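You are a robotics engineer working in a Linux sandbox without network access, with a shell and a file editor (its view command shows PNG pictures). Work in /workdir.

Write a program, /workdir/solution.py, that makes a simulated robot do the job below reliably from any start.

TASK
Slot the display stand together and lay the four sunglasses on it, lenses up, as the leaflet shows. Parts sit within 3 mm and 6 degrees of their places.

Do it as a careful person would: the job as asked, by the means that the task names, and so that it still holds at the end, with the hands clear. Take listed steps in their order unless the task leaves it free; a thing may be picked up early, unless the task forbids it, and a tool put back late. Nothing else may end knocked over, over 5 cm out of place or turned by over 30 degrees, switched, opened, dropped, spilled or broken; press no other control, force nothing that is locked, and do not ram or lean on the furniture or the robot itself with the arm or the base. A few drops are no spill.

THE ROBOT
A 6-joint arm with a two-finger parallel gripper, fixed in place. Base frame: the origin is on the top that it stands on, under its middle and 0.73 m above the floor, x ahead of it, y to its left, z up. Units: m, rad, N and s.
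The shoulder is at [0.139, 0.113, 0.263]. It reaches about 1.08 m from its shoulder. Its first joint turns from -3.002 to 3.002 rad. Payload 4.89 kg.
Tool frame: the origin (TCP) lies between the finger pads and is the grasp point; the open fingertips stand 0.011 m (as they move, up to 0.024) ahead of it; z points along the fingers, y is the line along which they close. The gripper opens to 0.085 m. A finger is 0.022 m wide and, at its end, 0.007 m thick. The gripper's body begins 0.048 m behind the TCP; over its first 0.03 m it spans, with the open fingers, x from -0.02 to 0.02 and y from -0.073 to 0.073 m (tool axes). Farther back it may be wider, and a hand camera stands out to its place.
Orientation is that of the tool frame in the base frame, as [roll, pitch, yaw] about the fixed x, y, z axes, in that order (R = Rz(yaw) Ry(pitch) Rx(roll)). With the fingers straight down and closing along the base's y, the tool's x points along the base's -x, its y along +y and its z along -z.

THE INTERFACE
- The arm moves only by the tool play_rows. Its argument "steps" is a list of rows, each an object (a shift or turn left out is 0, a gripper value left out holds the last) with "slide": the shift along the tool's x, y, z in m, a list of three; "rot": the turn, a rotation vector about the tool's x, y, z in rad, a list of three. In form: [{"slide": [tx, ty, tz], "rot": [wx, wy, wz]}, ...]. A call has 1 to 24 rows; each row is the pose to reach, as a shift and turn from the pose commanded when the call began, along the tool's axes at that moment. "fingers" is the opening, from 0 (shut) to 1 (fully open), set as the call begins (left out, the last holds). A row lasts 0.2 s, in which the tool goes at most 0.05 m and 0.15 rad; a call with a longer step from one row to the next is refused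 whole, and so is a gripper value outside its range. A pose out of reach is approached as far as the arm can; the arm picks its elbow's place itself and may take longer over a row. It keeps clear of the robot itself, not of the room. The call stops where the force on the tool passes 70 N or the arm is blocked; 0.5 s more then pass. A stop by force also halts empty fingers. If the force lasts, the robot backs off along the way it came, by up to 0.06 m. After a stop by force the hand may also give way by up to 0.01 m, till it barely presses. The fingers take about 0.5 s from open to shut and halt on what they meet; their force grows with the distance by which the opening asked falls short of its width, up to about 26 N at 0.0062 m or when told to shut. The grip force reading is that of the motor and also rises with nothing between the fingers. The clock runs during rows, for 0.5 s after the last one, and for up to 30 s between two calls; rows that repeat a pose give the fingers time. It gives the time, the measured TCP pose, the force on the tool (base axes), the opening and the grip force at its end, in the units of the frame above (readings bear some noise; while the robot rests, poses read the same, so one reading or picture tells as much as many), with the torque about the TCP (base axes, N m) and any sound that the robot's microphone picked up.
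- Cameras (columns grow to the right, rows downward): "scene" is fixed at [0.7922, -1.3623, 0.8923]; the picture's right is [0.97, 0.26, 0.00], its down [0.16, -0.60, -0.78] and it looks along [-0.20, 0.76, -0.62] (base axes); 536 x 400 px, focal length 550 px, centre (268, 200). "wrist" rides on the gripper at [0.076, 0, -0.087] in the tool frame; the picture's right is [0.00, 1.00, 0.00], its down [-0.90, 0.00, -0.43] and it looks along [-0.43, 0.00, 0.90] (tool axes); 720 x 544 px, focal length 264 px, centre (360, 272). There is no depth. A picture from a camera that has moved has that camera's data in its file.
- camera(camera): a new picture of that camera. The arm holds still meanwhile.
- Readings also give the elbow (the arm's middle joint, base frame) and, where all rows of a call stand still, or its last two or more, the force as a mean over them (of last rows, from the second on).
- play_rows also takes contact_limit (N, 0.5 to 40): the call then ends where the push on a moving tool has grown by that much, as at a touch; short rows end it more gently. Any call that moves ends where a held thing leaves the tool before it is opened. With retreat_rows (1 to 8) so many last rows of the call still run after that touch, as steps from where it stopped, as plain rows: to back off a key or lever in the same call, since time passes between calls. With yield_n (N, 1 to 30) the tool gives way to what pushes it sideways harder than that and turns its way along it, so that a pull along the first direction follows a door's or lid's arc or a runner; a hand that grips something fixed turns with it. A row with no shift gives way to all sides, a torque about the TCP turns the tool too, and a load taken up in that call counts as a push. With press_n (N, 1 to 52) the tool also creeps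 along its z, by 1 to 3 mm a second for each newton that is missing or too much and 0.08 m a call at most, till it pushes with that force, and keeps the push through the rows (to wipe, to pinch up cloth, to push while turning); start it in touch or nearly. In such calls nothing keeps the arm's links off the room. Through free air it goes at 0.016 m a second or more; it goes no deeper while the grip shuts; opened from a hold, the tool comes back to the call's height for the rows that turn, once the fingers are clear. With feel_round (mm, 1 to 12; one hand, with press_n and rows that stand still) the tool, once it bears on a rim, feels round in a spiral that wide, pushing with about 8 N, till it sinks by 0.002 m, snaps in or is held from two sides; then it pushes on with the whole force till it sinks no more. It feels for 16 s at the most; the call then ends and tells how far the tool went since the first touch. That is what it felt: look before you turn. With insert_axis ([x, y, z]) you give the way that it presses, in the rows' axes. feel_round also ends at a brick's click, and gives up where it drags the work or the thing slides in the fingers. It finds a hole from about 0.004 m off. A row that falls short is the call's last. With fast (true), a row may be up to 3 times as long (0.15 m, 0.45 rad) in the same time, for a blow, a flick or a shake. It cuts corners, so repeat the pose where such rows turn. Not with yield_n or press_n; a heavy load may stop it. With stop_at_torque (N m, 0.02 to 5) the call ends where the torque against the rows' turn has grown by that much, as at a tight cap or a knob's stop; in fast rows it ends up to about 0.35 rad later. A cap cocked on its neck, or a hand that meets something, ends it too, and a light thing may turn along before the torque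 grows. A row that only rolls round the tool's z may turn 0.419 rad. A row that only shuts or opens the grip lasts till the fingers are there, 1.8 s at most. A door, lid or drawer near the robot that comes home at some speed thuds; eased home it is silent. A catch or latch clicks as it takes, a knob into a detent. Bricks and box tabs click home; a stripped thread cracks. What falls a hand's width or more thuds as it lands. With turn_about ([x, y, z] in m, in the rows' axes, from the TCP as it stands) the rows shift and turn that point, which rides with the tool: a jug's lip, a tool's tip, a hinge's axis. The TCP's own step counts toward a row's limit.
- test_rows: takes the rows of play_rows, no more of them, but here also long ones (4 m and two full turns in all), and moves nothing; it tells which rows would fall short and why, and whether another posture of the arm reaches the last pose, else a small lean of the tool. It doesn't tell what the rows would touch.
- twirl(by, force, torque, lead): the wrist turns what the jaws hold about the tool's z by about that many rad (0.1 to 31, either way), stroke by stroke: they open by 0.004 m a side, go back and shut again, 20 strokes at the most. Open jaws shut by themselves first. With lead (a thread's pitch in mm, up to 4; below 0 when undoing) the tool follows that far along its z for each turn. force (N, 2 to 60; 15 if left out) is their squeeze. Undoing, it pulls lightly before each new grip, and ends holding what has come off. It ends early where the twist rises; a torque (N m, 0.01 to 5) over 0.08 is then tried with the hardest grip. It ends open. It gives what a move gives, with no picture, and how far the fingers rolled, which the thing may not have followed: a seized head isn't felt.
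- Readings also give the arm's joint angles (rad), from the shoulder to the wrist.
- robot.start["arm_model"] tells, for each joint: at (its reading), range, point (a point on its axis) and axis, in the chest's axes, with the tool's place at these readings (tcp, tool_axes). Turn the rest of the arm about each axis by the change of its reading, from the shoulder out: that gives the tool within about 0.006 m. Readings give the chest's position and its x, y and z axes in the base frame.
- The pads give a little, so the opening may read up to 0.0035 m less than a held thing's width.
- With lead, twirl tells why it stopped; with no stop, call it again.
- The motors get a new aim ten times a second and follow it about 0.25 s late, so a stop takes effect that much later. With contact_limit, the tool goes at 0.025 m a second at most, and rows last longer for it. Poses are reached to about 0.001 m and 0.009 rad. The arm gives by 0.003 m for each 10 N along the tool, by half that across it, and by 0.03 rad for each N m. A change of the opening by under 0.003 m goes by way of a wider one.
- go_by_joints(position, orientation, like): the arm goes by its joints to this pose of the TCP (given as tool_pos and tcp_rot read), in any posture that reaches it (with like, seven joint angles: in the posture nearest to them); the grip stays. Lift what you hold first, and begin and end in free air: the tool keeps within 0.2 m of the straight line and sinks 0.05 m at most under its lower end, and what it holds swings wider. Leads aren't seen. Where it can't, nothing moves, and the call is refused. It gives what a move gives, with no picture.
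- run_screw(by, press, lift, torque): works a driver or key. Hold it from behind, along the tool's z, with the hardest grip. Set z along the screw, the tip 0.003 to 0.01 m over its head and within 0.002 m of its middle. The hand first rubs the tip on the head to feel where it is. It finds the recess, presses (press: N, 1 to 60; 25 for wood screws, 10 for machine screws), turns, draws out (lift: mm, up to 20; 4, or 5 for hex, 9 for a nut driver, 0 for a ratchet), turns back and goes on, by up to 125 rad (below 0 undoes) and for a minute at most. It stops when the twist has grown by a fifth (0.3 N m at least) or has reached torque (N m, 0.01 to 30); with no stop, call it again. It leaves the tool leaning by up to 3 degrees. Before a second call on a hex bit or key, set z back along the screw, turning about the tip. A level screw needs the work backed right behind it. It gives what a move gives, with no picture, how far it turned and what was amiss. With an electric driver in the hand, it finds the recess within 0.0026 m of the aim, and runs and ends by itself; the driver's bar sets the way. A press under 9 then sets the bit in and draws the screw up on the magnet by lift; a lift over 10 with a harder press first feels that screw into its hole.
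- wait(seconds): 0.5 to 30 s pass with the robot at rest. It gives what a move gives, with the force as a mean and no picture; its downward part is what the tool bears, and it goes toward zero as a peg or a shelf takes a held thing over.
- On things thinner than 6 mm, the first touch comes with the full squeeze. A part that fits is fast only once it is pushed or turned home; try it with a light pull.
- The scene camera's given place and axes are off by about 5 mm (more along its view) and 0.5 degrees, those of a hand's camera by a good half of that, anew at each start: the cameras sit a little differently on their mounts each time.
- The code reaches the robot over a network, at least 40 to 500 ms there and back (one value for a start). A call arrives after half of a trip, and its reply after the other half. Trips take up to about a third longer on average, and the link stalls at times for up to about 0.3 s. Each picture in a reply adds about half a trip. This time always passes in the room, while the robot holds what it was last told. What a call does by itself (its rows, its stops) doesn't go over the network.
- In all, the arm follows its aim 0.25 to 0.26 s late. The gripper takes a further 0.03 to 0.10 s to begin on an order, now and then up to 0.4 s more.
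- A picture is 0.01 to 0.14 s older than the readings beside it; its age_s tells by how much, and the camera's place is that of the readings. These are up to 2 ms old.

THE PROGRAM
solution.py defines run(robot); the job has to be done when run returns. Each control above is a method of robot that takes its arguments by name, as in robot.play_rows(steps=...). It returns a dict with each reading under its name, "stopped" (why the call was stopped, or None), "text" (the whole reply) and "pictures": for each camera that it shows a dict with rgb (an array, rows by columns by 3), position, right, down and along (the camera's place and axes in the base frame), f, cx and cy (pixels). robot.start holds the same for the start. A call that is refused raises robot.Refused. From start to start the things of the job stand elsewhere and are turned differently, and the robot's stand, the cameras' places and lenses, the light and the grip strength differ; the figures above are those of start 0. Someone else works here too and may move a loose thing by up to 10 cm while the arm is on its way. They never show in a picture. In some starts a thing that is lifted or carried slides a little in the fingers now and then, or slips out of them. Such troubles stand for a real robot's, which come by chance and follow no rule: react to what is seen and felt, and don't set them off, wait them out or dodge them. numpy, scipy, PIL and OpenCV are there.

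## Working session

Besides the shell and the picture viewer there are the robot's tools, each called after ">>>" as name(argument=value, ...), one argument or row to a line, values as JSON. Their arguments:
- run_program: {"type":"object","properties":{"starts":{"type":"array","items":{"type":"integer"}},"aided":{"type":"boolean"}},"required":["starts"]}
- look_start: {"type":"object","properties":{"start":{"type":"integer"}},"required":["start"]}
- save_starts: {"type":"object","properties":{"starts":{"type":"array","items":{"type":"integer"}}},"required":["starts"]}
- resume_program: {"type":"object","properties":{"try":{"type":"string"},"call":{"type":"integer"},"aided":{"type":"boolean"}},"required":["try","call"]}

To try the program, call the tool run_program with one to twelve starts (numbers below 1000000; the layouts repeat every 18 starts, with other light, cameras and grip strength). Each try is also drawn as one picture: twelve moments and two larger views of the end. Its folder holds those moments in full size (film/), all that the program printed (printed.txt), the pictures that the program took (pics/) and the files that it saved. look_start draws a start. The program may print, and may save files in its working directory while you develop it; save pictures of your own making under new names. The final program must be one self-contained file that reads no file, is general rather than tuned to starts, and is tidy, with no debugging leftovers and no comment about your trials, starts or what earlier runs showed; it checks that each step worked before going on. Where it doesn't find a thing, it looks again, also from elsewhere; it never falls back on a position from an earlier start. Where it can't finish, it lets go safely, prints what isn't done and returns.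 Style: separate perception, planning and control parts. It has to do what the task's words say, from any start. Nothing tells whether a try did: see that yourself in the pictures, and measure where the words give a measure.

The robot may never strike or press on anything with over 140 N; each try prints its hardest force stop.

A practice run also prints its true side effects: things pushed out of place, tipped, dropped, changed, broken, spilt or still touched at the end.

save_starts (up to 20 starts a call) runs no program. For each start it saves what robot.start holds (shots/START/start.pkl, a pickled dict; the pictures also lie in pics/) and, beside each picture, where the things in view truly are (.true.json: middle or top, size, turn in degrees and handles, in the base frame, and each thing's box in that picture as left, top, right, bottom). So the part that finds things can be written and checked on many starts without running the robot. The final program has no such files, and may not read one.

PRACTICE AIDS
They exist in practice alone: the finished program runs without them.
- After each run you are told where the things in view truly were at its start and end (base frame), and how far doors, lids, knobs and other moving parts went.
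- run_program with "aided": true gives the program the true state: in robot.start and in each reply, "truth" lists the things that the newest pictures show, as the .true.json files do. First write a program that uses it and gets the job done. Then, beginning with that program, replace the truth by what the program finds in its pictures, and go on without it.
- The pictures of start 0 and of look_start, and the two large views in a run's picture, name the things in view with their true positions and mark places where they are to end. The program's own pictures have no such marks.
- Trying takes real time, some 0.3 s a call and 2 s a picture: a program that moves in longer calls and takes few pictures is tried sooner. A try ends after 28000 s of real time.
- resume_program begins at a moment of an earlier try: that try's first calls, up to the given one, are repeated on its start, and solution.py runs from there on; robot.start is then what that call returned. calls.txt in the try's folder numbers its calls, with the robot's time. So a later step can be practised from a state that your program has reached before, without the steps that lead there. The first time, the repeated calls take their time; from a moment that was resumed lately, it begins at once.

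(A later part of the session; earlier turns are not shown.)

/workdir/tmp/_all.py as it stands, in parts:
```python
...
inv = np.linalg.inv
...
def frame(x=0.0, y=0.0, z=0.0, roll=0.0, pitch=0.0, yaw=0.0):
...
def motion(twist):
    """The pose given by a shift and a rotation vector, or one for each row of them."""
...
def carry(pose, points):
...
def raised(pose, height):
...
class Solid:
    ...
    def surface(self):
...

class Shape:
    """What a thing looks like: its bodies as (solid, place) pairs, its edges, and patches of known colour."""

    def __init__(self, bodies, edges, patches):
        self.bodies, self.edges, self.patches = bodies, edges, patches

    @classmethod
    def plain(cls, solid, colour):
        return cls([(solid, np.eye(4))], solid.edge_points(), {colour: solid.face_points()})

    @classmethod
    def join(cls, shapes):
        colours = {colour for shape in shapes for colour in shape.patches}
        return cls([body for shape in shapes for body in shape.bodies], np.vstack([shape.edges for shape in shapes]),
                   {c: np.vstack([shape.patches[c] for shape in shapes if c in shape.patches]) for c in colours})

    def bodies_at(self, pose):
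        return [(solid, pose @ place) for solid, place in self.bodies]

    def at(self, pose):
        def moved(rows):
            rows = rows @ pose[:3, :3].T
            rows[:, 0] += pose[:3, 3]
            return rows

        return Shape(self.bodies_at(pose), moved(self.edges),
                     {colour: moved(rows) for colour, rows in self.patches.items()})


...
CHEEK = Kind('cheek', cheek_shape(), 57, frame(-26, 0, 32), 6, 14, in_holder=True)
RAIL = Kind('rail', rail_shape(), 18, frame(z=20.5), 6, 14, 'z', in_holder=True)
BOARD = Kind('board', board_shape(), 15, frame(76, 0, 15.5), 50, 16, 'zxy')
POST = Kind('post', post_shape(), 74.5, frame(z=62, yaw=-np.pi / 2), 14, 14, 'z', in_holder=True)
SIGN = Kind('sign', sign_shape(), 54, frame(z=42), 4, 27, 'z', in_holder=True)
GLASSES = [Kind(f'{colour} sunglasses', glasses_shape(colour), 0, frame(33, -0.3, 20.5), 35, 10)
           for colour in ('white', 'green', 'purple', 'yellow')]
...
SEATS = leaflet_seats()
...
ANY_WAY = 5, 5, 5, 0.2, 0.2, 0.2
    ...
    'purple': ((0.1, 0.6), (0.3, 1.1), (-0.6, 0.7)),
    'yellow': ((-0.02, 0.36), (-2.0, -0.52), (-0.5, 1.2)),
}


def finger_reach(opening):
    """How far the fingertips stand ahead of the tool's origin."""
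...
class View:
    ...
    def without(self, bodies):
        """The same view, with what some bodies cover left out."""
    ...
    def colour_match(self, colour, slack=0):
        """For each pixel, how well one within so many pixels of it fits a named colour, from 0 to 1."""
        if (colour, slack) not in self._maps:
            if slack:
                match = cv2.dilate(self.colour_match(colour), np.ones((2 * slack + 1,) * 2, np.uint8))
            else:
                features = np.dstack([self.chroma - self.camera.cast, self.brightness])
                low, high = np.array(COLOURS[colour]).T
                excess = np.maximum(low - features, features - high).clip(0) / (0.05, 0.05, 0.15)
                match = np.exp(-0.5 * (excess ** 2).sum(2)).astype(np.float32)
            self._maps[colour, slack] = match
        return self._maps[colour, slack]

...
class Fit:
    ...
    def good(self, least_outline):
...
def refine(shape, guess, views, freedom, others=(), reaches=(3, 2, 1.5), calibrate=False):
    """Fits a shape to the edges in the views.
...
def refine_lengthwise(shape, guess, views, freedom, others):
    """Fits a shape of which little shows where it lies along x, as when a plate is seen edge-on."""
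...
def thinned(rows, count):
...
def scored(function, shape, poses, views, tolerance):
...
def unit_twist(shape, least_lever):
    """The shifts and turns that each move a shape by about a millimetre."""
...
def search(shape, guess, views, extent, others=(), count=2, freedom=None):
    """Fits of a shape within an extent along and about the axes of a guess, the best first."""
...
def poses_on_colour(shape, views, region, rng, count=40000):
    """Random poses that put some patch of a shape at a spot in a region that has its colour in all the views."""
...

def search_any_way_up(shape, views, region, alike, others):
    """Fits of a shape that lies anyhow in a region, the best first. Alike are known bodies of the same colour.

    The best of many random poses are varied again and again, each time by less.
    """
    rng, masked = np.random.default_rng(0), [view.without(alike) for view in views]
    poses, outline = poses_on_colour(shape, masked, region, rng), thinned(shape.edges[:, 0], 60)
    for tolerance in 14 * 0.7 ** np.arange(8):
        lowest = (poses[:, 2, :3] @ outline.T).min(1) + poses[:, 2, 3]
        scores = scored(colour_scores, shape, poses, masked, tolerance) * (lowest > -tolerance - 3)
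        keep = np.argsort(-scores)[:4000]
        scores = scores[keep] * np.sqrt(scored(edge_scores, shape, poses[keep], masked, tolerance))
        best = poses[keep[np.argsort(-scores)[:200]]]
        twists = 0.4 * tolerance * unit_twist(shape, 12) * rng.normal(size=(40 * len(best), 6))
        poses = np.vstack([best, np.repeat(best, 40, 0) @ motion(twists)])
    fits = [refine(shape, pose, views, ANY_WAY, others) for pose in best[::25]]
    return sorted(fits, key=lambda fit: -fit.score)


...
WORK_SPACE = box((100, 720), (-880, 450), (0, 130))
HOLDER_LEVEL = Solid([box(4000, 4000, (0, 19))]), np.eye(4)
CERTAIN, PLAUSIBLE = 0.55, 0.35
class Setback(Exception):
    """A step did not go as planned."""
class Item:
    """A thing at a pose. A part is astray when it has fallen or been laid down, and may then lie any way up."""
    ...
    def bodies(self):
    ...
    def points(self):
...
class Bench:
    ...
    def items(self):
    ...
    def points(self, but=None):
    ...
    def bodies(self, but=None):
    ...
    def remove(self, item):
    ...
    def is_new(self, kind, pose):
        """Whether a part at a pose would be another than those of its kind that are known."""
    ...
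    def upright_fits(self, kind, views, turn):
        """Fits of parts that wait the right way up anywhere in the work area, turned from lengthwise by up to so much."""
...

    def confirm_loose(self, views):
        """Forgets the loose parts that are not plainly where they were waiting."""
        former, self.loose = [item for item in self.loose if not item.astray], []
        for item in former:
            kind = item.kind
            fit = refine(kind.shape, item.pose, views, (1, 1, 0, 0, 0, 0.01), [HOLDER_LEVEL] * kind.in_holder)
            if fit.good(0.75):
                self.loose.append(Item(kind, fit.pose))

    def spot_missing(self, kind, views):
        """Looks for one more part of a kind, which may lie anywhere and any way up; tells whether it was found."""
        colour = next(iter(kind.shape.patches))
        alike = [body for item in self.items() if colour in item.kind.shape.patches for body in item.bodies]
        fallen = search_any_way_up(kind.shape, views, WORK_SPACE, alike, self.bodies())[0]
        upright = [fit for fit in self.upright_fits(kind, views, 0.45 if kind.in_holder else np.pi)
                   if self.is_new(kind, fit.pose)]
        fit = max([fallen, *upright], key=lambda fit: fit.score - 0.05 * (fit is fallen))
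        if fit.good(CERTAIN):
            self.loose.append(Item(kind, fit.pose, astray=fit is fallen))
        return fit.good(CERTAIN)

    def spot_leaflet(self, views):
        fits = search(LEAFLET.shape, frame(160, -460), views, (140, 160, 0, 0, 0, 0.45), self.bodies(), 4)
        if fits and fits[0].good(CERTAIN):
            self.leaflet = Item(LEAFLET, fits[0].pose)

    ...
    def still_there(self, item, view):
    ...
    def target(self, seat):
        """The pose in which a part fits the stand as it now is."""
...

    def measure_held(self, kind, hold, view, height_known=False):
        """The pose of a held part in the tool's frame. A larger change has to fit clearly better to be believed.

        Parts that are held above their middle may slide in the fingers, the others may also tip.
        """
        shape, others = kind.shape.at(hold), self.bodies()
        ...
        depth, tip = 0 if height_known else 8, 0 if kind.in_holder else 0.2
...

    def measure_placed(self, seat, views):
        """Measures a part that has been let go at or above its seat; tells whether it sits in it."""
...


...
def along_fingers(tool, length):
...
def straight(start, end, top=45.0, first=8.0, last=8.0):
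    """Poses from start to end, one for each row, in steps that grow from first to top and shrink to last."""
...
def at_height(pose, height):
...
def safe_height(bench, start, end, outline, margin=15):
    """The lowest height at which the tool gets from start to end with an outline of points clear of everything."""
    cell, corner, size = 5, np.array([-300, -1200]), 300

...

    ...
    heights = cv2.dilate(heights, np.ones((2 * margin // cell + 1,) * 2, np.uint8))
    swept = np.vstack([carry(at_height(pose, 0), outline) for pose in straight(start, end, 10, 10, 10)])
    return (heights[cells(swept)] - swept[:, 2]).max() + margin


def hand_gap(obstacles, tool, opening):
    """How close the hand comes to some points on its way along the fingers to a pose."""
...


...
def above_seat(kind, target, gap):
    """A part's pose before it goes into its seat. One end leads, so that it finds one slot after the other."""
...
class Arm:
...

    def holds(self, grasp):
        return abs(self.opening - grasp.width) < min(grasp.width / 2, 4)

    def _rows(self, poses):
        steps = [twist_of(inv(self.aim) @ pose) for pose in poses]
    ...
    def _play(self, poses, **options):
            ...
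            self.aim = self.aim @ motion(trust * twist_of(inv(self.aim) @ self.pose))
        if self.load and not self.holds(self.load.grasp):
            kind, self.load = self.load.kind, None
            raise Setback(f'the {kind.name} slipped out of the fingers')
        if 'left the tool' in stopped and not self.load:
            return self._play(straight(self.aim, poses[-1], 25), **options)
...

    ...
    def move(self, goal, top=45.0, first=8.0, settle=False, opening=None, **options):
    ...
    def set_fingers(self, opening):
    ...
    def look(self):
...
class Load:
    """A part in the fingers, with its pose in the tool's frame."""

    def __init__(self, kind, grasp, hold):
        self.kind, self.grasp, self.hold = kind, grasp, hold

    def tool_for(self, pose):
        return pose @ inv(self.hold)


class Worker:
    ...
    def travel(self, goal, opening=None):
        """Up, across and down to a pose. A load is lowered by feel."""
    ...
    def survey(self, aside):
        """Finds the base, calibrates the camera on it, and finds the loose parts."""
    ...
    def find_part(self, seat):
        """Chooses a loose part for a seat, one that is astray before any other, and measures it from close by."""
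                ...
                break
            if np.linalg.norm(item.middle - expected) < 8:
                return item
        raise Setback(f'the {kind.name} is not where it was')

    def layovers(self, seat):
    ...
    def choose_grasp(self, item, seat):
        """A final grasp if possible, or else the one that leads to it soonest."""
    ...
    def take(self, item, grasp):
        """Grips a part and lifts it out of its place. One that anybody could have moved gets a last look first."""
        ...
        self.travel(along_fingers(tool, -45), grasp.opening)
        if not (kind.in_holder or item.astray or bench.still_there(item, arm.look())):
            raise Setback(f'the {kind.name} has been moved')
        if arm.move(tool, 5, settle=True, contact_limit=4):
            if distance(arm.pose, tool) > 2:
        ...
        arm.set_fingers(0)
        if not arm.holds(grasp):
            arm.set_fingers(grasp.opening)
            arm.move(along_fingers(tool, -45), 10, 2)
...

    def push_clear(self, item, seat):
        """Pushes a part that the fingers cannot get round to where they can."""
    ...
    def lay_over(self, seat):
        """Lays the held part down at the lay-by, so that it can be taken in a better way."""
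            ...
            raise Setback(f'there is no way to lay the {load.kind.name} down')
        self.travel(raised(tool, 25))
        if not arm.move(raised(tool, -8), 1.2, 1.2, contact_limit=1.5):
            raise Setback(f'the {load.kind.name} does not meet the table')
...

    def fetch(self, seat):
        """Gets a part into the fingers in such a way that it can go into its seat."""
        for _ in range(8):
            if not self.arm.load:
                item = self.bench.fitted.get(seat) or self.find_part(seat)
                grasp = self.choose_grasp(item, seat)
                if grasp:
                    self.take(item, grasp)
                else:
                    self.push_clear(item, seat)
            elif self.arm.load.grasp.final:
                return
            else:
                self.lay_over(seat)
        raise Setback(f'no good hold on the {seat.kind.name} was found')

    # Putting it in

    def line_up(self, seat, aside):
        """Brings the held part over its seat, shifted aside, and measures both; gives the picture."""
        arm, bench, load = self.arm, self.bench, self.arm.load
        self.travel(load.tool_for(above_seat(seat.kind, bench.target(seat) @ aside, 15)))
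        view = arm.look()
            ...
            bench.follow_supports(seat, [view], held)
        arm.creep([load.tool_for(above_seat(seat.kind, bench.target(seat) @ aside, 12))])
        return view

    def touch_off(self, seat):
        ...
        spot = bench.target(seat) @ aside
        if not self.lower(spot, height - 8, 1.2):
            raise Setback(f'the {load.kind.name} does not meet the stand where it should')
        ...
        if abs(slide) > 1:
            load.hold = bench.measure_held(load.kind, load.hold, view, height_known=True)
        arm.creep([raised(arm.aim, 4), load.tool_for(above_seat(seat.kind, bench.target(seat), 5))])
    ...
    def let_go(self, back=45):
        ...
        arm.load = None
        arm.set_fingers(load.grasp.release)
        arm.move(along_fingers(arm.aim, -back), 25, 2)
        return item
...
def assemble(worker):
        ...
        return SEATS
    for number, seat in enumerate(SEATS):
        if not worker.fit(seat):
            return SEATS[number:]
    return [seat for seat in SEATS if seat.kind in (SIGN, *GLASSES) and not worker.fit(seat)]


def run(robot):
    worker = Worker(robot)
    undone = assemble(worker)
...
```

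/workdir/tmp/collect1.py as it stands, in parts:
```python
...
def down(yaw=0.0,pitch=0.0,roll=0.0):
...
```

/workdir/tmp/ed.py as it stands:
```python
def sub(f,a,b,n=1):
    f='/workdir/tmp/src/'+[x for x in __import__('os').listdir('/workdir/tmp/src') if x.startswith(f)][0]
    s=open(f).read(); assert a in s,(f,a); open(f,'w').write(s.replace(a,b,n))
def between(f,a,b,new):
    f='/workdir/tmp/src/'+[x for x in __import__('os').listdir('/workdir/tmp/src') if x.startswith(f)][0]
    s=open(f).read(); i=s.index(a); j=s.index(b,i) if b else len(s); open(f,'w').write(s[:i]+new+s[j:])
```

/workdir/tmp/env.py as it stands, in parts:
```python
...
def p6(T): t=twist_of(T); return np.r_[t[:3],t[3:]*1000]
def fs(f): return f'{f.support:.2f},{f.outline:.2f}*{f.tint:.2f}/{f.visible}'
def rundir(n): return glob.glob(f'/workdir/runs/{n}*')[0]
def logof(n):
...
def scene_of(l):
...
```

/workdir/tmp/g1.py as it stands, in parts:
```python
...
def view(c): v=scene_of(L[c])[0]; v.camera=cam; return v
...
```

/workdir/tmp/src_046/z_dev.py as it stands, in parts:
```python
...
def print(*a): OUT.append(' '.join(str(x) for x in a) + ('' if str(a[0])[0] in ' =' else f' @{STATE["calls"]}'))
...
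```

```bash
cd /workdir; sed -n '/== sign/,/@376/p' runs/046_start67/trace.txt | cut -c1-150 | grep -v anyway | head -50; echo; sed -n '/== rail of step 1/,/@104/p' runs/046_start68/trace.txt | cut -c1-150 | head -30; echo;  sed -n '/== yellow/,/== sign/p' runs/046_start65/trace.txt | grep -v "refine\|search" | cut -c1-200 | head -14; sed -n '/== purple/,/== yellow/p' runs/046_start68/trace.txt | cut -c1-150 | head -20
```

```text
== sign call 331 clock 756.1 cpu 96
    search 0.93,0.87*0.95/120 0.93,0.87*0.95/122 0.67,0.60*0.94/118 0.57,0.54*0.88/112 0.61,0.55*0.83/130 [ -0.8  -0.1  -0.  -11.1   0.1   2.7]
    length 0.94,0.88*0.95/120 [ -0.8  -0.2  -0.  -11.6   0.1   2.8]
    test 335 3 [312. -72.  96.] [   0.    -1.2 -100. ] [-99.9  -4.2   0. ] 0.84 would fall short: row 3 (row 3: the arm would meet the robot's body; s
    test 336 3 [312. -72.  96.] [ 12.   -0.7 -99.3] [-99.2  -4.3 -12. ] 0.95 would fall short: row 2, 3 (row 2: the arm would meet the robot's body; s
    grasp True 4 [ 0.  0. 42.] [-12.   0. -99.] cost 0.0 room 20.0 at [317.9 -73.8  53.7] tilt 0.12
    fingers 0 3.6 [ 0.2 -0.9  1.1]
    length 0.77,0.77*0.78/44 [-0.8  0.3  0.   0.4 -0.1  2. ]
    search 0.98,0.98*0.84/50 0.95,0.95*0.85/50 0.87,0.81*0.84/48 [ 1.6  0.1  9.1  0.1 -0.   1. ]
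    refine 0.95,0.94*0.89/1413 [ 0.2  0.1  0.   0.  -0.  -0.1]
    refine 1.00,0.96*0.83/16 [ 0.  -0.3  0.  -0.7  0.2  0.3]
    refine 0.79,0.71*0.76/19 [-0.  -0.  -0.  -0.   0.6  0.2]
    peck 349 0 [  9.2  -4.1  20.8   1.4 -20.8  -2.1] [ 0.1  0.1 -0.5]
sign: the sign does not meet the stand where it should @349
    refine 0.92,0.89*0.83/5944 [-0.5  0.2  0.  -0.   0.  -0. ]
    refine 0.99,0.99*0.93/328 [-0.  -0.2 -0.  -0.  -0.   1.9]
    refine 0.70,0.68*0.66/354 [-0.1 -0.1  0.   0.  -0.   3.3]
    refine 0.93,0.93*0.83/354 [-0.  -0.2  0.   0.   0.   0.5]
    refine 0.99,0.99*0.70/354 [-0.  -0.1  0.  -0.   0.  -0.8]
    search 0.70,0.69*0.66/354 0.49,0.46*0.55/354 0.49,0.46*0.55/354 0.55,0.53*0.42/354 0.45,0.43*0.48/354 [-42.1  85.6   0.    0.   -0.  -91.8]
    length 0.97,0.97*0.85/52 [ 0.   0.   0.  -0.  -0.  -0.1]
    search 0.98,0.98*0.87/54 0.97,0.97*0.82/52 0.97,0.97*0.81/56 [ 1.2 -0.   2.3  0.1  0.  -0.9]
    refine 0.95,0.94*0.82/1444 [ 0.2 -0.1  0.   0.  -0.   0.8]
    refine 1.00,0.94*0.83/14 [ 0.  -0.2  0.   3.7  0.1 -0.4]
    refine 0.96,0.86*0.59/26 [ 0.   0.   0.   0.1 -0.6 -0. ]
    peck 363 0 [  9.3  -5.1  21.1  -1.8 -18.8  -6.1] [-0.8  0.2 -1.1]
sign: the sign does not meet the stand where it should @363
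    refine 0.91,0.88*0.83/5938 [-0.3  0.2  0.  -0.   0.  -0.9]
    refine 1.00,1.00*0.91/353 [ 0.1  0.2 -0.  -0.   0.  -0.5]
    refine 0.94,0.94*0.77/354 [-0.1  0.2  0.  -0.   0.  -0.2]
    refine 0.98,0.98*0.69/345 [ 0.   0.2  0.  -0.   0.   0.2]
    search 0.69,0.68*0.68/354 0.56,0.55*0.67/354 0.47,0.45*0.47/354 0.47,0.45*0.47/354 0.51,0.49*0.38/354 [-42.1  85.8   0.    0.    0.  -92.4]
    length 0.97,0.96*0.86/50 [-0.7 -0.  -0.   0.   0.1  0.1]
    search 0.98,0.98*0.87/54 0.98,0.98*0.81/56 0.92,0.87*0.77/58 [ 1.2 -0.   2.3  0.1  0.  -0.6]
    refine 0.94,0.93*0.72/1442 [ 0.4 -0.6  0.   0.  -0.   0.3]
    refine 0.85,0.80*0.83/14 [ 0.  -0.1 -0.   0.   0.7 -0.3]
    refine 0.84,0.81*0.50/25 [-0.1 -0.  -0.  -0.1  1.3  0.6]
    peck 376 0 [  8.9  -5.3  20.9   5.5 -23.7   2.5] [ 0.3 -0.1 -1.2]
sign: the sign does not meet the stand where it should @376

== rail of step 1 call 76 clock 197.8 cpu 69
    search 1.00,1.00*0.99/96 0.84,0.83*0.99/94 0.94,0.91*0.88/107 0.87,0.80*0.93/102 0.74,0.72*0.99/94 [ 0.1 -0.1 -0.  10.7  0.  -2.5]
    length 1.00,1.00*0.99/96 [ 0.1 -0.1 -0.  10.7 -0.  -2.6]
    grasp True 6 [ 0.  0. 20.] [   0.    0. -100.] cost 0.0 room 1.9 at [ 532.5 -724.6   17.5] tilt 0.01
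    fingers 0 5.9 [ 0.8 -1.2  0.1]
    length 0.84,0.83*0.92/38 [ 0.2 -0.2 -0.   0.4  0.  -1.4]
    search 1.00,0.99*0.90/52 0.96,0.91*0.89/45 0.78,0.72*0.88/38 [ 0.6 -0.5  4.2  1.   0.  -1.5]
    refine 0.90,0.81*0.76/488 [-0.1  0.4 -0.  -0.   0.  -2.4]
    refine 0.93,0.90*0.99/162 [-0.   0.   0.   3.2 -0.   0.2]
    refine 0.94,0.89*0.90/89 [ 0.2  0.2  0.  -3.2  0.  -0.3]
    peck 90 0 [ 12.6  -9.7   8.2  -4.6 -31.    1.4] [-1.   0.7 -0.8]
rail of step 1: the rail does not meet the stand where it should @90
    refine 0.95,0.92*0.87/3412 [ 0.2 -0.3 -0.   0.  -0.   1.5]
    refine 0.97,0.95*0.98/232 [-0.1  0.1 -0.   0.  -0.   0.2]
    refine 0.96,0.96*0.99/288 [-0.2  0.2 -0.   0.   0.   1.6]
    refine 0.96,0.95*0.98/232 [-0.   0.1 -0.   0.  -0.  -0. ]
    refine 0.92,0.91*0.85/567 [-0.1  0.2 -0.  -0.   0.   1.3]
    refine 0.89,0.88*1.00/695 [-0.   0.2 -0.   0.   0.  -1.5]
    refine 0.87,0.86*1.00/744 [-0.2  0.2 -0.   0.  -0.   1.6]
    refine 0.79,0.78*0.89/644 [-0.1  0.3 -0.   0.  -0.  -0.2]
    refine 0.93,0.89*0.86/318 [-0.3  0.1  0.  -0.  -0.  -0.2]
    refine 0.96,0.92*0.51/324 [-0.2 -0.1  0.   0.  -0.  -0.9]
    refine 0.89,0.82*0.98/325 [ 0.   0.6  0.  -0.  -0.  -4.6]
    refine 0.97,0.96*0.88/333 [-0.  -0.1 -0.  -0.   0.  -2.5]
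    refine 0.85,0.83*0.78/354 [ 0.1  0.1  0.  -0.  -0.   3.1]
    refine 0.96,0.96*0.91/354 [ 0.   0.1 -0.   0.   0.  -1.3]
    refine 0.98,0.98*0.84/310 [-0.   0.1  0.  -0.   0.  -3. ]
    length 1.00,1.00*0.90/51 [ 0.  -0.1 -0.   0.4  0.   1.4]
    search 0.98,0.98*0.89/58 0.97,0.92*0.87/57 0.90,0.87*0.88/50 [ 0.2 -0.1  0.1  0.4  0.1  0.1]
    refine 0.87,0.79*0.76/541 [-0.4  0.1 -0.  -0.   0.  -1.2]

== yellow sunglasses call 433 clock 1085.0 cpu 117
    length 0.99,0.99*0.98/118 [-0.2 -0.1  0.2 -5.9  0.4 -2.1]
    test 438 3 [ 227.4 -187.5   32.7] [  0.9 -30.1 -95.4] [-99.9  -3.2   0. ] 1.37 would fall short: row 1, 2, 3 (row 1: the arm would meet the robot's body; short by 0.047 m and 0.192 rad; another po
    layby [569.9 182.4   0.   -0.   -0.    3.6]
    test 441 4 [ 226.8 -191.2   30.9] [  7.5  -0.3 -99.7] [-99.7  -3.3  -7.5] 1.52 would fall short: row 3, 4 (row 3: the arm would meet the robot's body; short by 0.064 m and 0.0 rad; another posture
    test 442 4 [ 161.2 -192.6   25.9] [  7.5  -0.3 -99.7] [-99.7  -3.3  -7.5] 1.88 would fall short: row 3, 4 (row 3: the arm would meet the robot's body; short by 0.137 m and 0.0 rad; no clear postur
    test 443 6 [ 226.8 -191.2   30.9] [  7.5  -0.3 -99.7] [99.7  3.3  7.5] -1.62 would fall short: row 5, 6 (row 5: the arm would meet the robot's body; short by 0.066 m and 0.0 rad; another posture o
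    test 444 6 [ 161.2 -192.6   25.9] [  7.5  -0.3 -99.7] [99.7  3.3  7.5] -1.26 would fall short: row 5, 6 (row 5: the arm would meet the robot's body; short by 0.14 m and 0.0 rad; no clear posture r
    test 445 4 [ 226.4 -191.2   35.9] [  7.5  -0.3 -99.7] [-99.7  -3.3  -7.5] 1.52 would fall short: row 3, 4 (row 3: the arm would meet the robot's body; short by 0.059 m and 0.0 rad; another posture
    test 446 4 [ 160.8 -192.6   30.9] [  7.5  -0.3 -99.7] [-99.7  -3.3  -7.5] 1.89 would fall short: row 3, 4 (row 3: the arm would meet the robot's body; short by 0.134 m and 0.0 rad; no clear postur
    test 447 6 [ 226.4 -191.2   35.9] [  7.5  -0.3 -99.7] [99.7  3.3  7.5] -1.62 would fall short: row 5, 6 (row 5: the arm would meet the robot's body; short by 0.059 m and 0.0 rad; another posture o
    test 448 4 [ 226.1 -191.1   40.1] [  7.5  -0.3 -99.7] [-99.7  -3.3  -7.5] 1.53 would fall short: row 3, 4 (row 3: the arm would meet the robot's body; short by 0.055 m and 0.0 rad; another posture
    test 449 6 [ 160.8 -192.6   30.9] [  7.5  -0.3 -99.7] [99.7  3.3  7.5] -1.25 would fall short: row 5, 6 (row 5: the arm would meet the robot's body; short by 0.135 m and 0.0 rad; no clear posture 
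    test 450 4 [ 160.5 -192.6   35.1] [  7.5  -0.3 -99.7] [-99.7  -3.3  -7.5] 1.89 would fall short: row 3, 4 (row 3: the arm would meet the robot's body; short by 0.131 m and 0.0 rad; no clear postur
== purple sunglasses call 476 clock 1191.5 cpu 146
    search 0.93,0.92*0.86/118 0.75,0.69*0.86/118 0.50,0.44*0.71/118 0.46,0.41*0.70/118 0.50,0.46*0.46/118 [-0.1 -0.2  0.1  1.4 -0.1  3.4]
    length 0.94,0.93*0.86/118 [-0.1 -0.2  0.1  1.4 -0.1  3.4]
    grasp True 35 [33.  2. 35.] [  0. -18. -98.] cost 0.0 room 3.5 at [ 503.  -296.1    9.7] tilt 0.18
    refine 0.89,0.88*0.82/118 [  0.4  -0.2  -0.6   0.3 -13.5  -4.2]
    fingers 0 34.7 [ 0.4 -1.2  0.7]
    length 0.56,0.49*0.47/104 [ 3.9  0.   0.   0.4 -0.1  1. ]
    search 0.68,0.65*0.82/110 0.58,0.56*0.82/105 0.56,0.54*0.82/105 [  1.1  -0.3   6.1   0.4 -99.7   6. ]
    refine 0.76,0.72*0.71/1267 [ 0.  -0.3 -0.   0.  -0.   3.4]
    peck 493 1 [-0.6  0.4  0.3  0.6  3.6  1.2] [ 1.3 -0.4  1.1]
    fingers 39 38.9 [-0.6 -0.7 -0.9]
    refine 0.78,0.74*0.47/1381 [ 0.2  0.2 -0.   0.  -0.  -2.6]
    refine 0.95,0.95*0.74/118 [ -0.2   0.9  -0.  -15.9   4.  -19.9]
    refine 0.92,0.91*0.74/118 [  0.3   0.5  -0.  -16.4   5.8 -21.2]
    refine 0.97,0.96*0.74/118 [ -0.3   1.3   0.8  -8.6   9.8 -20.8]
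    refine 0.97,0.96*0.74/118 [  0.3   0.9   0.5  -8.7   6.4 -22. ]
    search 0.97,0.96*0.74/118 0.82,0.79*0.75/118 [ -0.3   1.3  -5.2  -7.9   9.8 -20.7]
  placed purple sunglasses True [ -0.2   0.9  -0.  -15.9   4.  -19.9]
== yellow sunglasses call 497 clock 1242.2 cpu 150
== purple sunglasses call 529 clock 1316.9 cpu 158
```

```bash
cd /workdir/tmp
cat > p1.py <<'E'
from ed import *
# relief
sub('a_','''class Shape:
    """What a thing looks like''','''class Relief:
    """The greatest height of some points within a margin round each spot of the table."""

    CELL, CORNER, SIZE = 5, (-300, -1200), 300

    def __init__(self, points, margin, least=0):
        heights = np.full((self.SIZE, self.SIZE), least, np.float32)
        np.maximum.at(heights, self._cells(points), points[:, 2])
        self.heights = cv2.dilate(heights, np.ones((2 * margin // self.CELL + 1,) * 2, np.uint8))

    def _cells(self, points):
        cells = ((points[..., :2] - self.CORNER) / self.CELL).astype(int).clip(0, self.SIZE - 1)
        return cells[..., 0], cells[..., 1]

    def clearance(self, points):
        """How far a set of points stays above the relief, or each of many sets."""
        return (points[..., 2] - self.heights[self._cells(points)]).min(-1)


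class Shape:
    """What a thing looks like''')
between('d_','''    cell, corner, size = 5, np.array''','''def hand_gap''','''    swept = np.vstack([carry(at_height(pose, 0), outline) for pose in straight(start, end, 10, 10, 10)])
    return margin - Relief(bench.points(), margin, 20).clearance(swept)


''')
between('b_','def search_any_way_up',None,'''def search_any_way_up(shape, views, region, relief, alike, others):
    """Fits of a shape that rests anyhow on a relief in a region, the best first. Alike are bodies of the same colour.

    The best of many random poses are varied again and again, each time by less.
    """
    rng, masked = np.random.default_rng(0), [view.without(alike) for view in views]
    poses = poses_on_colour(shape, masked, region, rng)
    outline = thinned(np.vstack([carry(place, solid.surface()) for solid, place in shape.bodies]), 120)
    for tolerance in 14 * 0.7 ** np.arange(8):
        placed = outline @ poses[:, :3, :3].transpose(0, 2, 1) + poses[:, None, :3, 3]
        rests = (placed[..., 2].min(1) > -tolerance - 5) & (relief.clearance(placed) < tolerance + 5)
        scores = scored(colour_scores, shape, poses, masked, tolerance) * rests
        keep = np.argsort(-scores)[:4000]
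        scores = scores[keep] * np.sqrt(scored(edge_scores, shape, poses[keep], masked, tolerance))
        best = poses[keep[np.argsort(-scores)[:200]]]
        twists = 0.4 * tolerance * unit_twist(shape, 12) * rng.normal(size=(40 * len(best), 6))
        poses = np.vstack([best, np.repeat(best, 40, 0) @ motion(twists)])
    fits = [refine(shape, pose, views, ANY_WAY, others) for pose in best[::25]]
    return sorted(fits, key=lambda fit: -fit.score)
''')
between('c_','    def confirm_loose','    def spot_leaflet','''    def confirm_loose(self, views):
        """Forgets the loose parts that are plainly not where they were."""
        for item in self.loose:
            kind = item.kind
            others = self.bodies(but=item) if item.astray else [HOLDER_LEVEL] * kind.in_holder
            fit = refine(kind.shape, item.pose, views, (1, 1, 0, 0, 0, 0.01), others)
            if not fit.good(0.45):
                self.remove(item)

    def spot_missing(self, kind, views):
        """Looks for one more part of a kind, which may lie anywhere and any way up; tells whether it was found."""
        colour = next(iter(kind.shape.patches))
        alike = [body for item in self.items() if colour in item.kind.shape.patches for body in item.bodies]
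        fallen = search_any_way_up(kind.shape, views, WORK_SPACE, Relief(self.points(), 10), alike, self.bodies())
        upright = [fit for fit in self.upright_fits(kind, views, 0.45 if kind.in_holder else np.pi)
                   if self.is_new(kind, fit.pose)]
        fits = [fit for fit in fallen + upright if fit.good(CERTAIN) and fit.visible > 60]
        if fits:
            fit = max(fits, key=lambda fit: fit.score - 0.05 * (fit in fallen))
            self.loose.append(Item(kind, fit.pose, astray=fit in fallen))
        return bool(fits)

''')
between('c_','    def measure_held','    def measure_placed','''    def measure_held(self, kind, hold, view):
        """The pose of a held part in the tool's frame.

        An upright part is seen end-on, which does not show how far it has slid down. A flat one may also have tipped.
        """
        shape, others = kind.shape.at(hold), self.bodies()
        fit = refine_lengthwise(shape, view.tool, [view], (1, 0.3, 0.3, 0.005, 0.002, 0.005), others)
        if not kind.in_holder:
            slid = search(shape, along_fingers(view.tool, 4), [view], (8, 0, 8, 0, 0.2, 0), others, 3,
                          (3, 0.3, 3, 0.005, 0.05, 0.005))
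            fit = max([fit, *slid[:1]], key=lambda other: other.outline - 0.05 * (other is not fit))
            if fit.outline < 0.4:
                raise Setback(f'the {kind.name} is not as it was in the fingers')
        return inv(view.tool) @ fit.pose @ hold

''')
# clipping
sub('b_','''                match = np.exp(-0.5 * (excess ** 2).sum(2)).astype(np.float32)
''','''                match = np.exp(-0.5 * (excess ** 2).sum(2)).astype(np.float32)
                match[(self.image[..., :2] > 245).all(2)] = colour in PALE
''')
sub('b_',''''yellow': ((-0.02, 0.36), (-2.0, -0.52), (-0.5, 1.2)),
}
''',''''yellow': ((-0.02, 0.36), (-2.0, -0.52), (-0.5, 1.2)),
}
# The colours that bright sunlight may bleach out of a picture.
PALE = 'birch', 'grey', 'paper', 'white', 'yellow'
''')
# control
sub('e_','''    def holds(self, grasp):
        return abs(self.opening - grasp.width) < min(grasp.width / 2, 4)

''','''    def _check_load(self):
        load = self.load
        if load and self.opening < 2:
            self.load = None
            raise Setback(f'the {load.kind.name} slipped out of the fingers')
        if load and load.trusted and abs(self.opening - load.grasp.width) > 4:
            load.trusted = False
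            raise Setback(f'the {load.kind.name} has turned in the fingers')

''')
sub('e_','''        if self.load and not self.holds(self.load.grasp):
            kind, self.load = self.load.kind, None
            raise Setback(f'the {kind.name} slipped out of the fingers')
''','''        self._check_load()
''')
sub('e_','''    """A part in the fingers, with its pose in the tool's frame."""
''','''    """A part in the fingers, with its pose in the tool's frame. One that is no longer trusted has to be taken anew."""
''')
sub('e_','''        self.kind, self.grasp, self.hold = kind, grasp, hold
''','''        self.kind, self.grasp, self.hold = kind, grasp, hold
        self.trusted, self.tries = True, 0
''')
sub('e_','''        if not arm.holds(grasp):
''','''        if abs(arm.opening - grasp.width) > 2:
''')
sub('e_','''            if np.linalg.norm(item.middle - expected) < 8:
                return item
''','''            if np.linalg.norm(item.middle - expected) < 8:
                return item
        bench.remove(item)
''')
sub('e_','''        if not (kind.in_holder or item.astray or bench.still_there(item, arm.look())):
''','''        if not (kind.in_holder or item.astray or bench.still_there(item, arm.look())):
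            bench.remove(item)
''')
sub('e_','''        self.travel(raised(tool, 25))
        if not arm.move(raised(tool, -8), 1.2, 1.2, contact_limit=1.5):''','''        self.travel(raised(tool, 30))
        if not arm.move(raised(tool, -25), 1.2, 1.2, contact_limit=1.5):''')
between('e_','''        for _ in range(8):
            if not self.arm.load:''','''    # Putting it in''','''        for _ in range(8):
            load = self.arm.load
            if not load:
                item = self.bench.fitted.get(seat) or self.find_part(seat)
                grasp = self.choose_grasp(item, seat)
                if grasp:
                    self.take(item, grasp)
                else:
                    self.push_clear(item, seat)
            elif load.grasp.final and load.trusted and load.tries < 2:
                load.tries += 1
                return
            else:
                self.lay_over(seat)
        raise Setback(f'no good hold on the {seat.kind.name} was found')

''')
sub('e_','''above_seat(seat.kind, bench.target(seat) @ aside, 15)))''','''above_seat(seat.kind, bench.target(seat) @ aside, 20)))''')
sub('e_','''above_seat(seat.kind, bench.target(seat) @ aside, 12))])''','''above_seat(seat.kind, bench.target(seat) @ aside, 18))])''')
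sub('e_','''height - 8, 1.2)''','''height - 15, 1.2)''')
sub('e_','''view, height_known=True)''','''view)''')
sub('e_','''        arm.set_fingers(load.grasp.release)
''','''        arm.set_fingers(load.grasp.release + max(arm.opening - load.grasp.width, 0))
''')
between('f_','''    for number, seat in enumerate(SEATS):''','''def run''','''    for number, seat in enumerate(SEATS):
        beneath = [other for other in SEATS if seat.kind in GLASSES and other.kind is BOARD][:0]
        if not worker.fit(seat):
            return SEATS[number:]
    return [seat for seat in SEATS if seat.kind in (SIGN, *GLASSES) and not worker.fit(seat)]


''')
E
python3 p1.py; grep -n "line_up\|length " ../runs/046_start6[235]/trace.txt | head -0
python3 - <<'E'
import re,glob
# in-hand fit qualities for boards and glasses
for f in sorted(glob.glob('/workdir/runs/046*/trace.txt')):
    L=open(f).read().split('\n'); out=[]
    for i,l in enumerate(L):
        if l.startswith('    fingers 0') and float(l.split()[2])>30 and L[i+1].startswith('    length'):
            out.append(L[i+1].split()[1].split(',')[1][:9]+'|'+L[i+2].split()[1].split(',')[1][:4])
    print(f[-13:-10],' '.join(out))
E
```

```text
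t62 0.92*0.99|0.93 0.96*0.99|0.96 0.93*0.99|0.94 0.95*0.99|0.94 0.97*0.85|0.97 0.82*0.82|0.85 0.77*0.74|0.81 0.84*0.74|0.86
t63 0.76*0.98|0.99 0.98*0.99|0.98 0.99*0.99|0.99 0.99*0.99|0.99 0.83*0.84|0.79 0.74*0.84|0.71 0.69*0.83|0.70 0.94*0.79|0.94
t65 1.00*0.99|1.00 0.99*0.99|0.96 0.99*0.99|0.99 0.99*0.99|0.97 0.77*0.83|0.81 0.72*0.85|0.82 0.85*0.81|0.83 0.88*0.74|0.85
t66 
t67 0.98*0.99|0.98 0.95*0.97|0.93 0.98*0.99|0.98 0.98*0.99|0.98
t68 0.99*0.99|0.91 0.97*0.99|0.98 0.98*0.99|0.98 0.96*0.99|0.96 0.75*0.86|0.74 0.86*0.88|0.80 0.49*0.47|0.65 0.86*0.72|0.92
t70 0.85*0.97|0.98 0.98*0.99|0.98 0.94*0.99|0.95 0.94*0.98|0.94 0.95*0.80|0.95 0.73*0.83|0.80 0.90*0.75|0.89 0.93*0.87|0.92
t71 0.99*0.99|0.99 0.96*0.99|0.94 0.98*0.99|0.98 0.99*0.99|0.99 0.92*0.87|0.93 0.83*0.79|0.84 0.82*0.81|0.83 0.61*0.66|0.52
```

```bash
cd /workdir/tmp; cat > p2.py <<'E'
from ed import *
between('f_','def assemble','def run','''def seats_for(*kinds):
    return [seat for seat in SEATS if seat.kind in kinds]


def assemble(worker):
    """Works through the leaflet, going over what lies loosely a second time; gives the seats that are not done."""
    for aside in (0, 80, -80):
        try:
            worker.survey(aside)
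            break
        except Setback as setback:
            print(f'survey: {setback}')
    else:
        return SEATS
    frame_work = seats_for(CHEEK, RAIL, BOARD, POST, SIGN)
    for seat in frame_work + seats_for(BOARD) + seats_for(*GLASSES) + seats_for(SIGN, *GLASSES):
        if not worker.fit(seat):
            return [other for other in SEATS if other is seat or other not in worker.bench.fitted]
    return []


''')
E
python3 p2.py; cat > t66.py <<'E'
from env import *
import time
L=logof('046_start66')
c=[int(x.split('@')[1]) for x in open(rundir('046_start66')+'/trace.txt') if 'not where it was' in x][0]
v,b,h=scene_of(L[c])
for i in b.loose:
    if i.kind is BOARD: print(fs(refine(BOARD.shape,i.pose,[v],(1,1,0,0,0,.01))))
L=logof('046_start70')
vs=[scene_of(L[c])[0] for c in (45,47,49)]; b=scene_of(L[49])[1]
for v in vs: v.camera=vs[0].camera
n=len(b.loose); b.confirm_loose(vs); print(n,len(b.loose))
b.loose=[i for i in b.loose if i.kind is not SIGN]
t=time.time(); print(b.spot_missing(SIGN,vs), b.loose[-1].astray, p6(b.loose[-1].pose), time.time()-t)
E
python3 t66.py; ls *.py
```

```text
0.00,0.00*0.50/0
0.00,0.00*0.50/0
1.00,0.99*1.00/194
1.00,1.00*0.99/148
16 16
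True True [339.42 -31.08  47.63 430.62 -83.63 -15.76] 4.252848148345947
_all.py
arm0.py
arm1.py
arm2.py
build.py
collect1.py
crop.py
data.py
dims.py
e1.py
e10.py
e11.py
e12.py
e13.py
e14.py
e2.py
e3.py
e4.py
e5.py
e6.py
e7.py
e8.py
e9.py
ed.py
env.py
f1.py
f2.py
f3.py
fit0.py
g1.py
held.py
lib.py
m1.py
m2.py
m3.py
ov.py
p1.py
p2.py
plan.py
raw.py
rect.py
s44.py
show.py
surveys.py
t1.py
t10.py
t11.py
t12.py
t2.py
t3.py
t4.py
t5.py
t6.py
t66.py
t7.py
t70.py
t8.py
t9.py
```

```bash
cd /workdir/tmp; python3 - <<'E'
from ed import *
sub('c_','fit.score - 0.05 * (fit in fallen)','fit.score - 0.1 * (fit in fallen)')
E
python3 build.py dev; python3 -c "import ast;ast.parse(open('/workdir/solution.py').read())"; rm -rf src_047; cp -r src src_047
```

```text
(no output)
```

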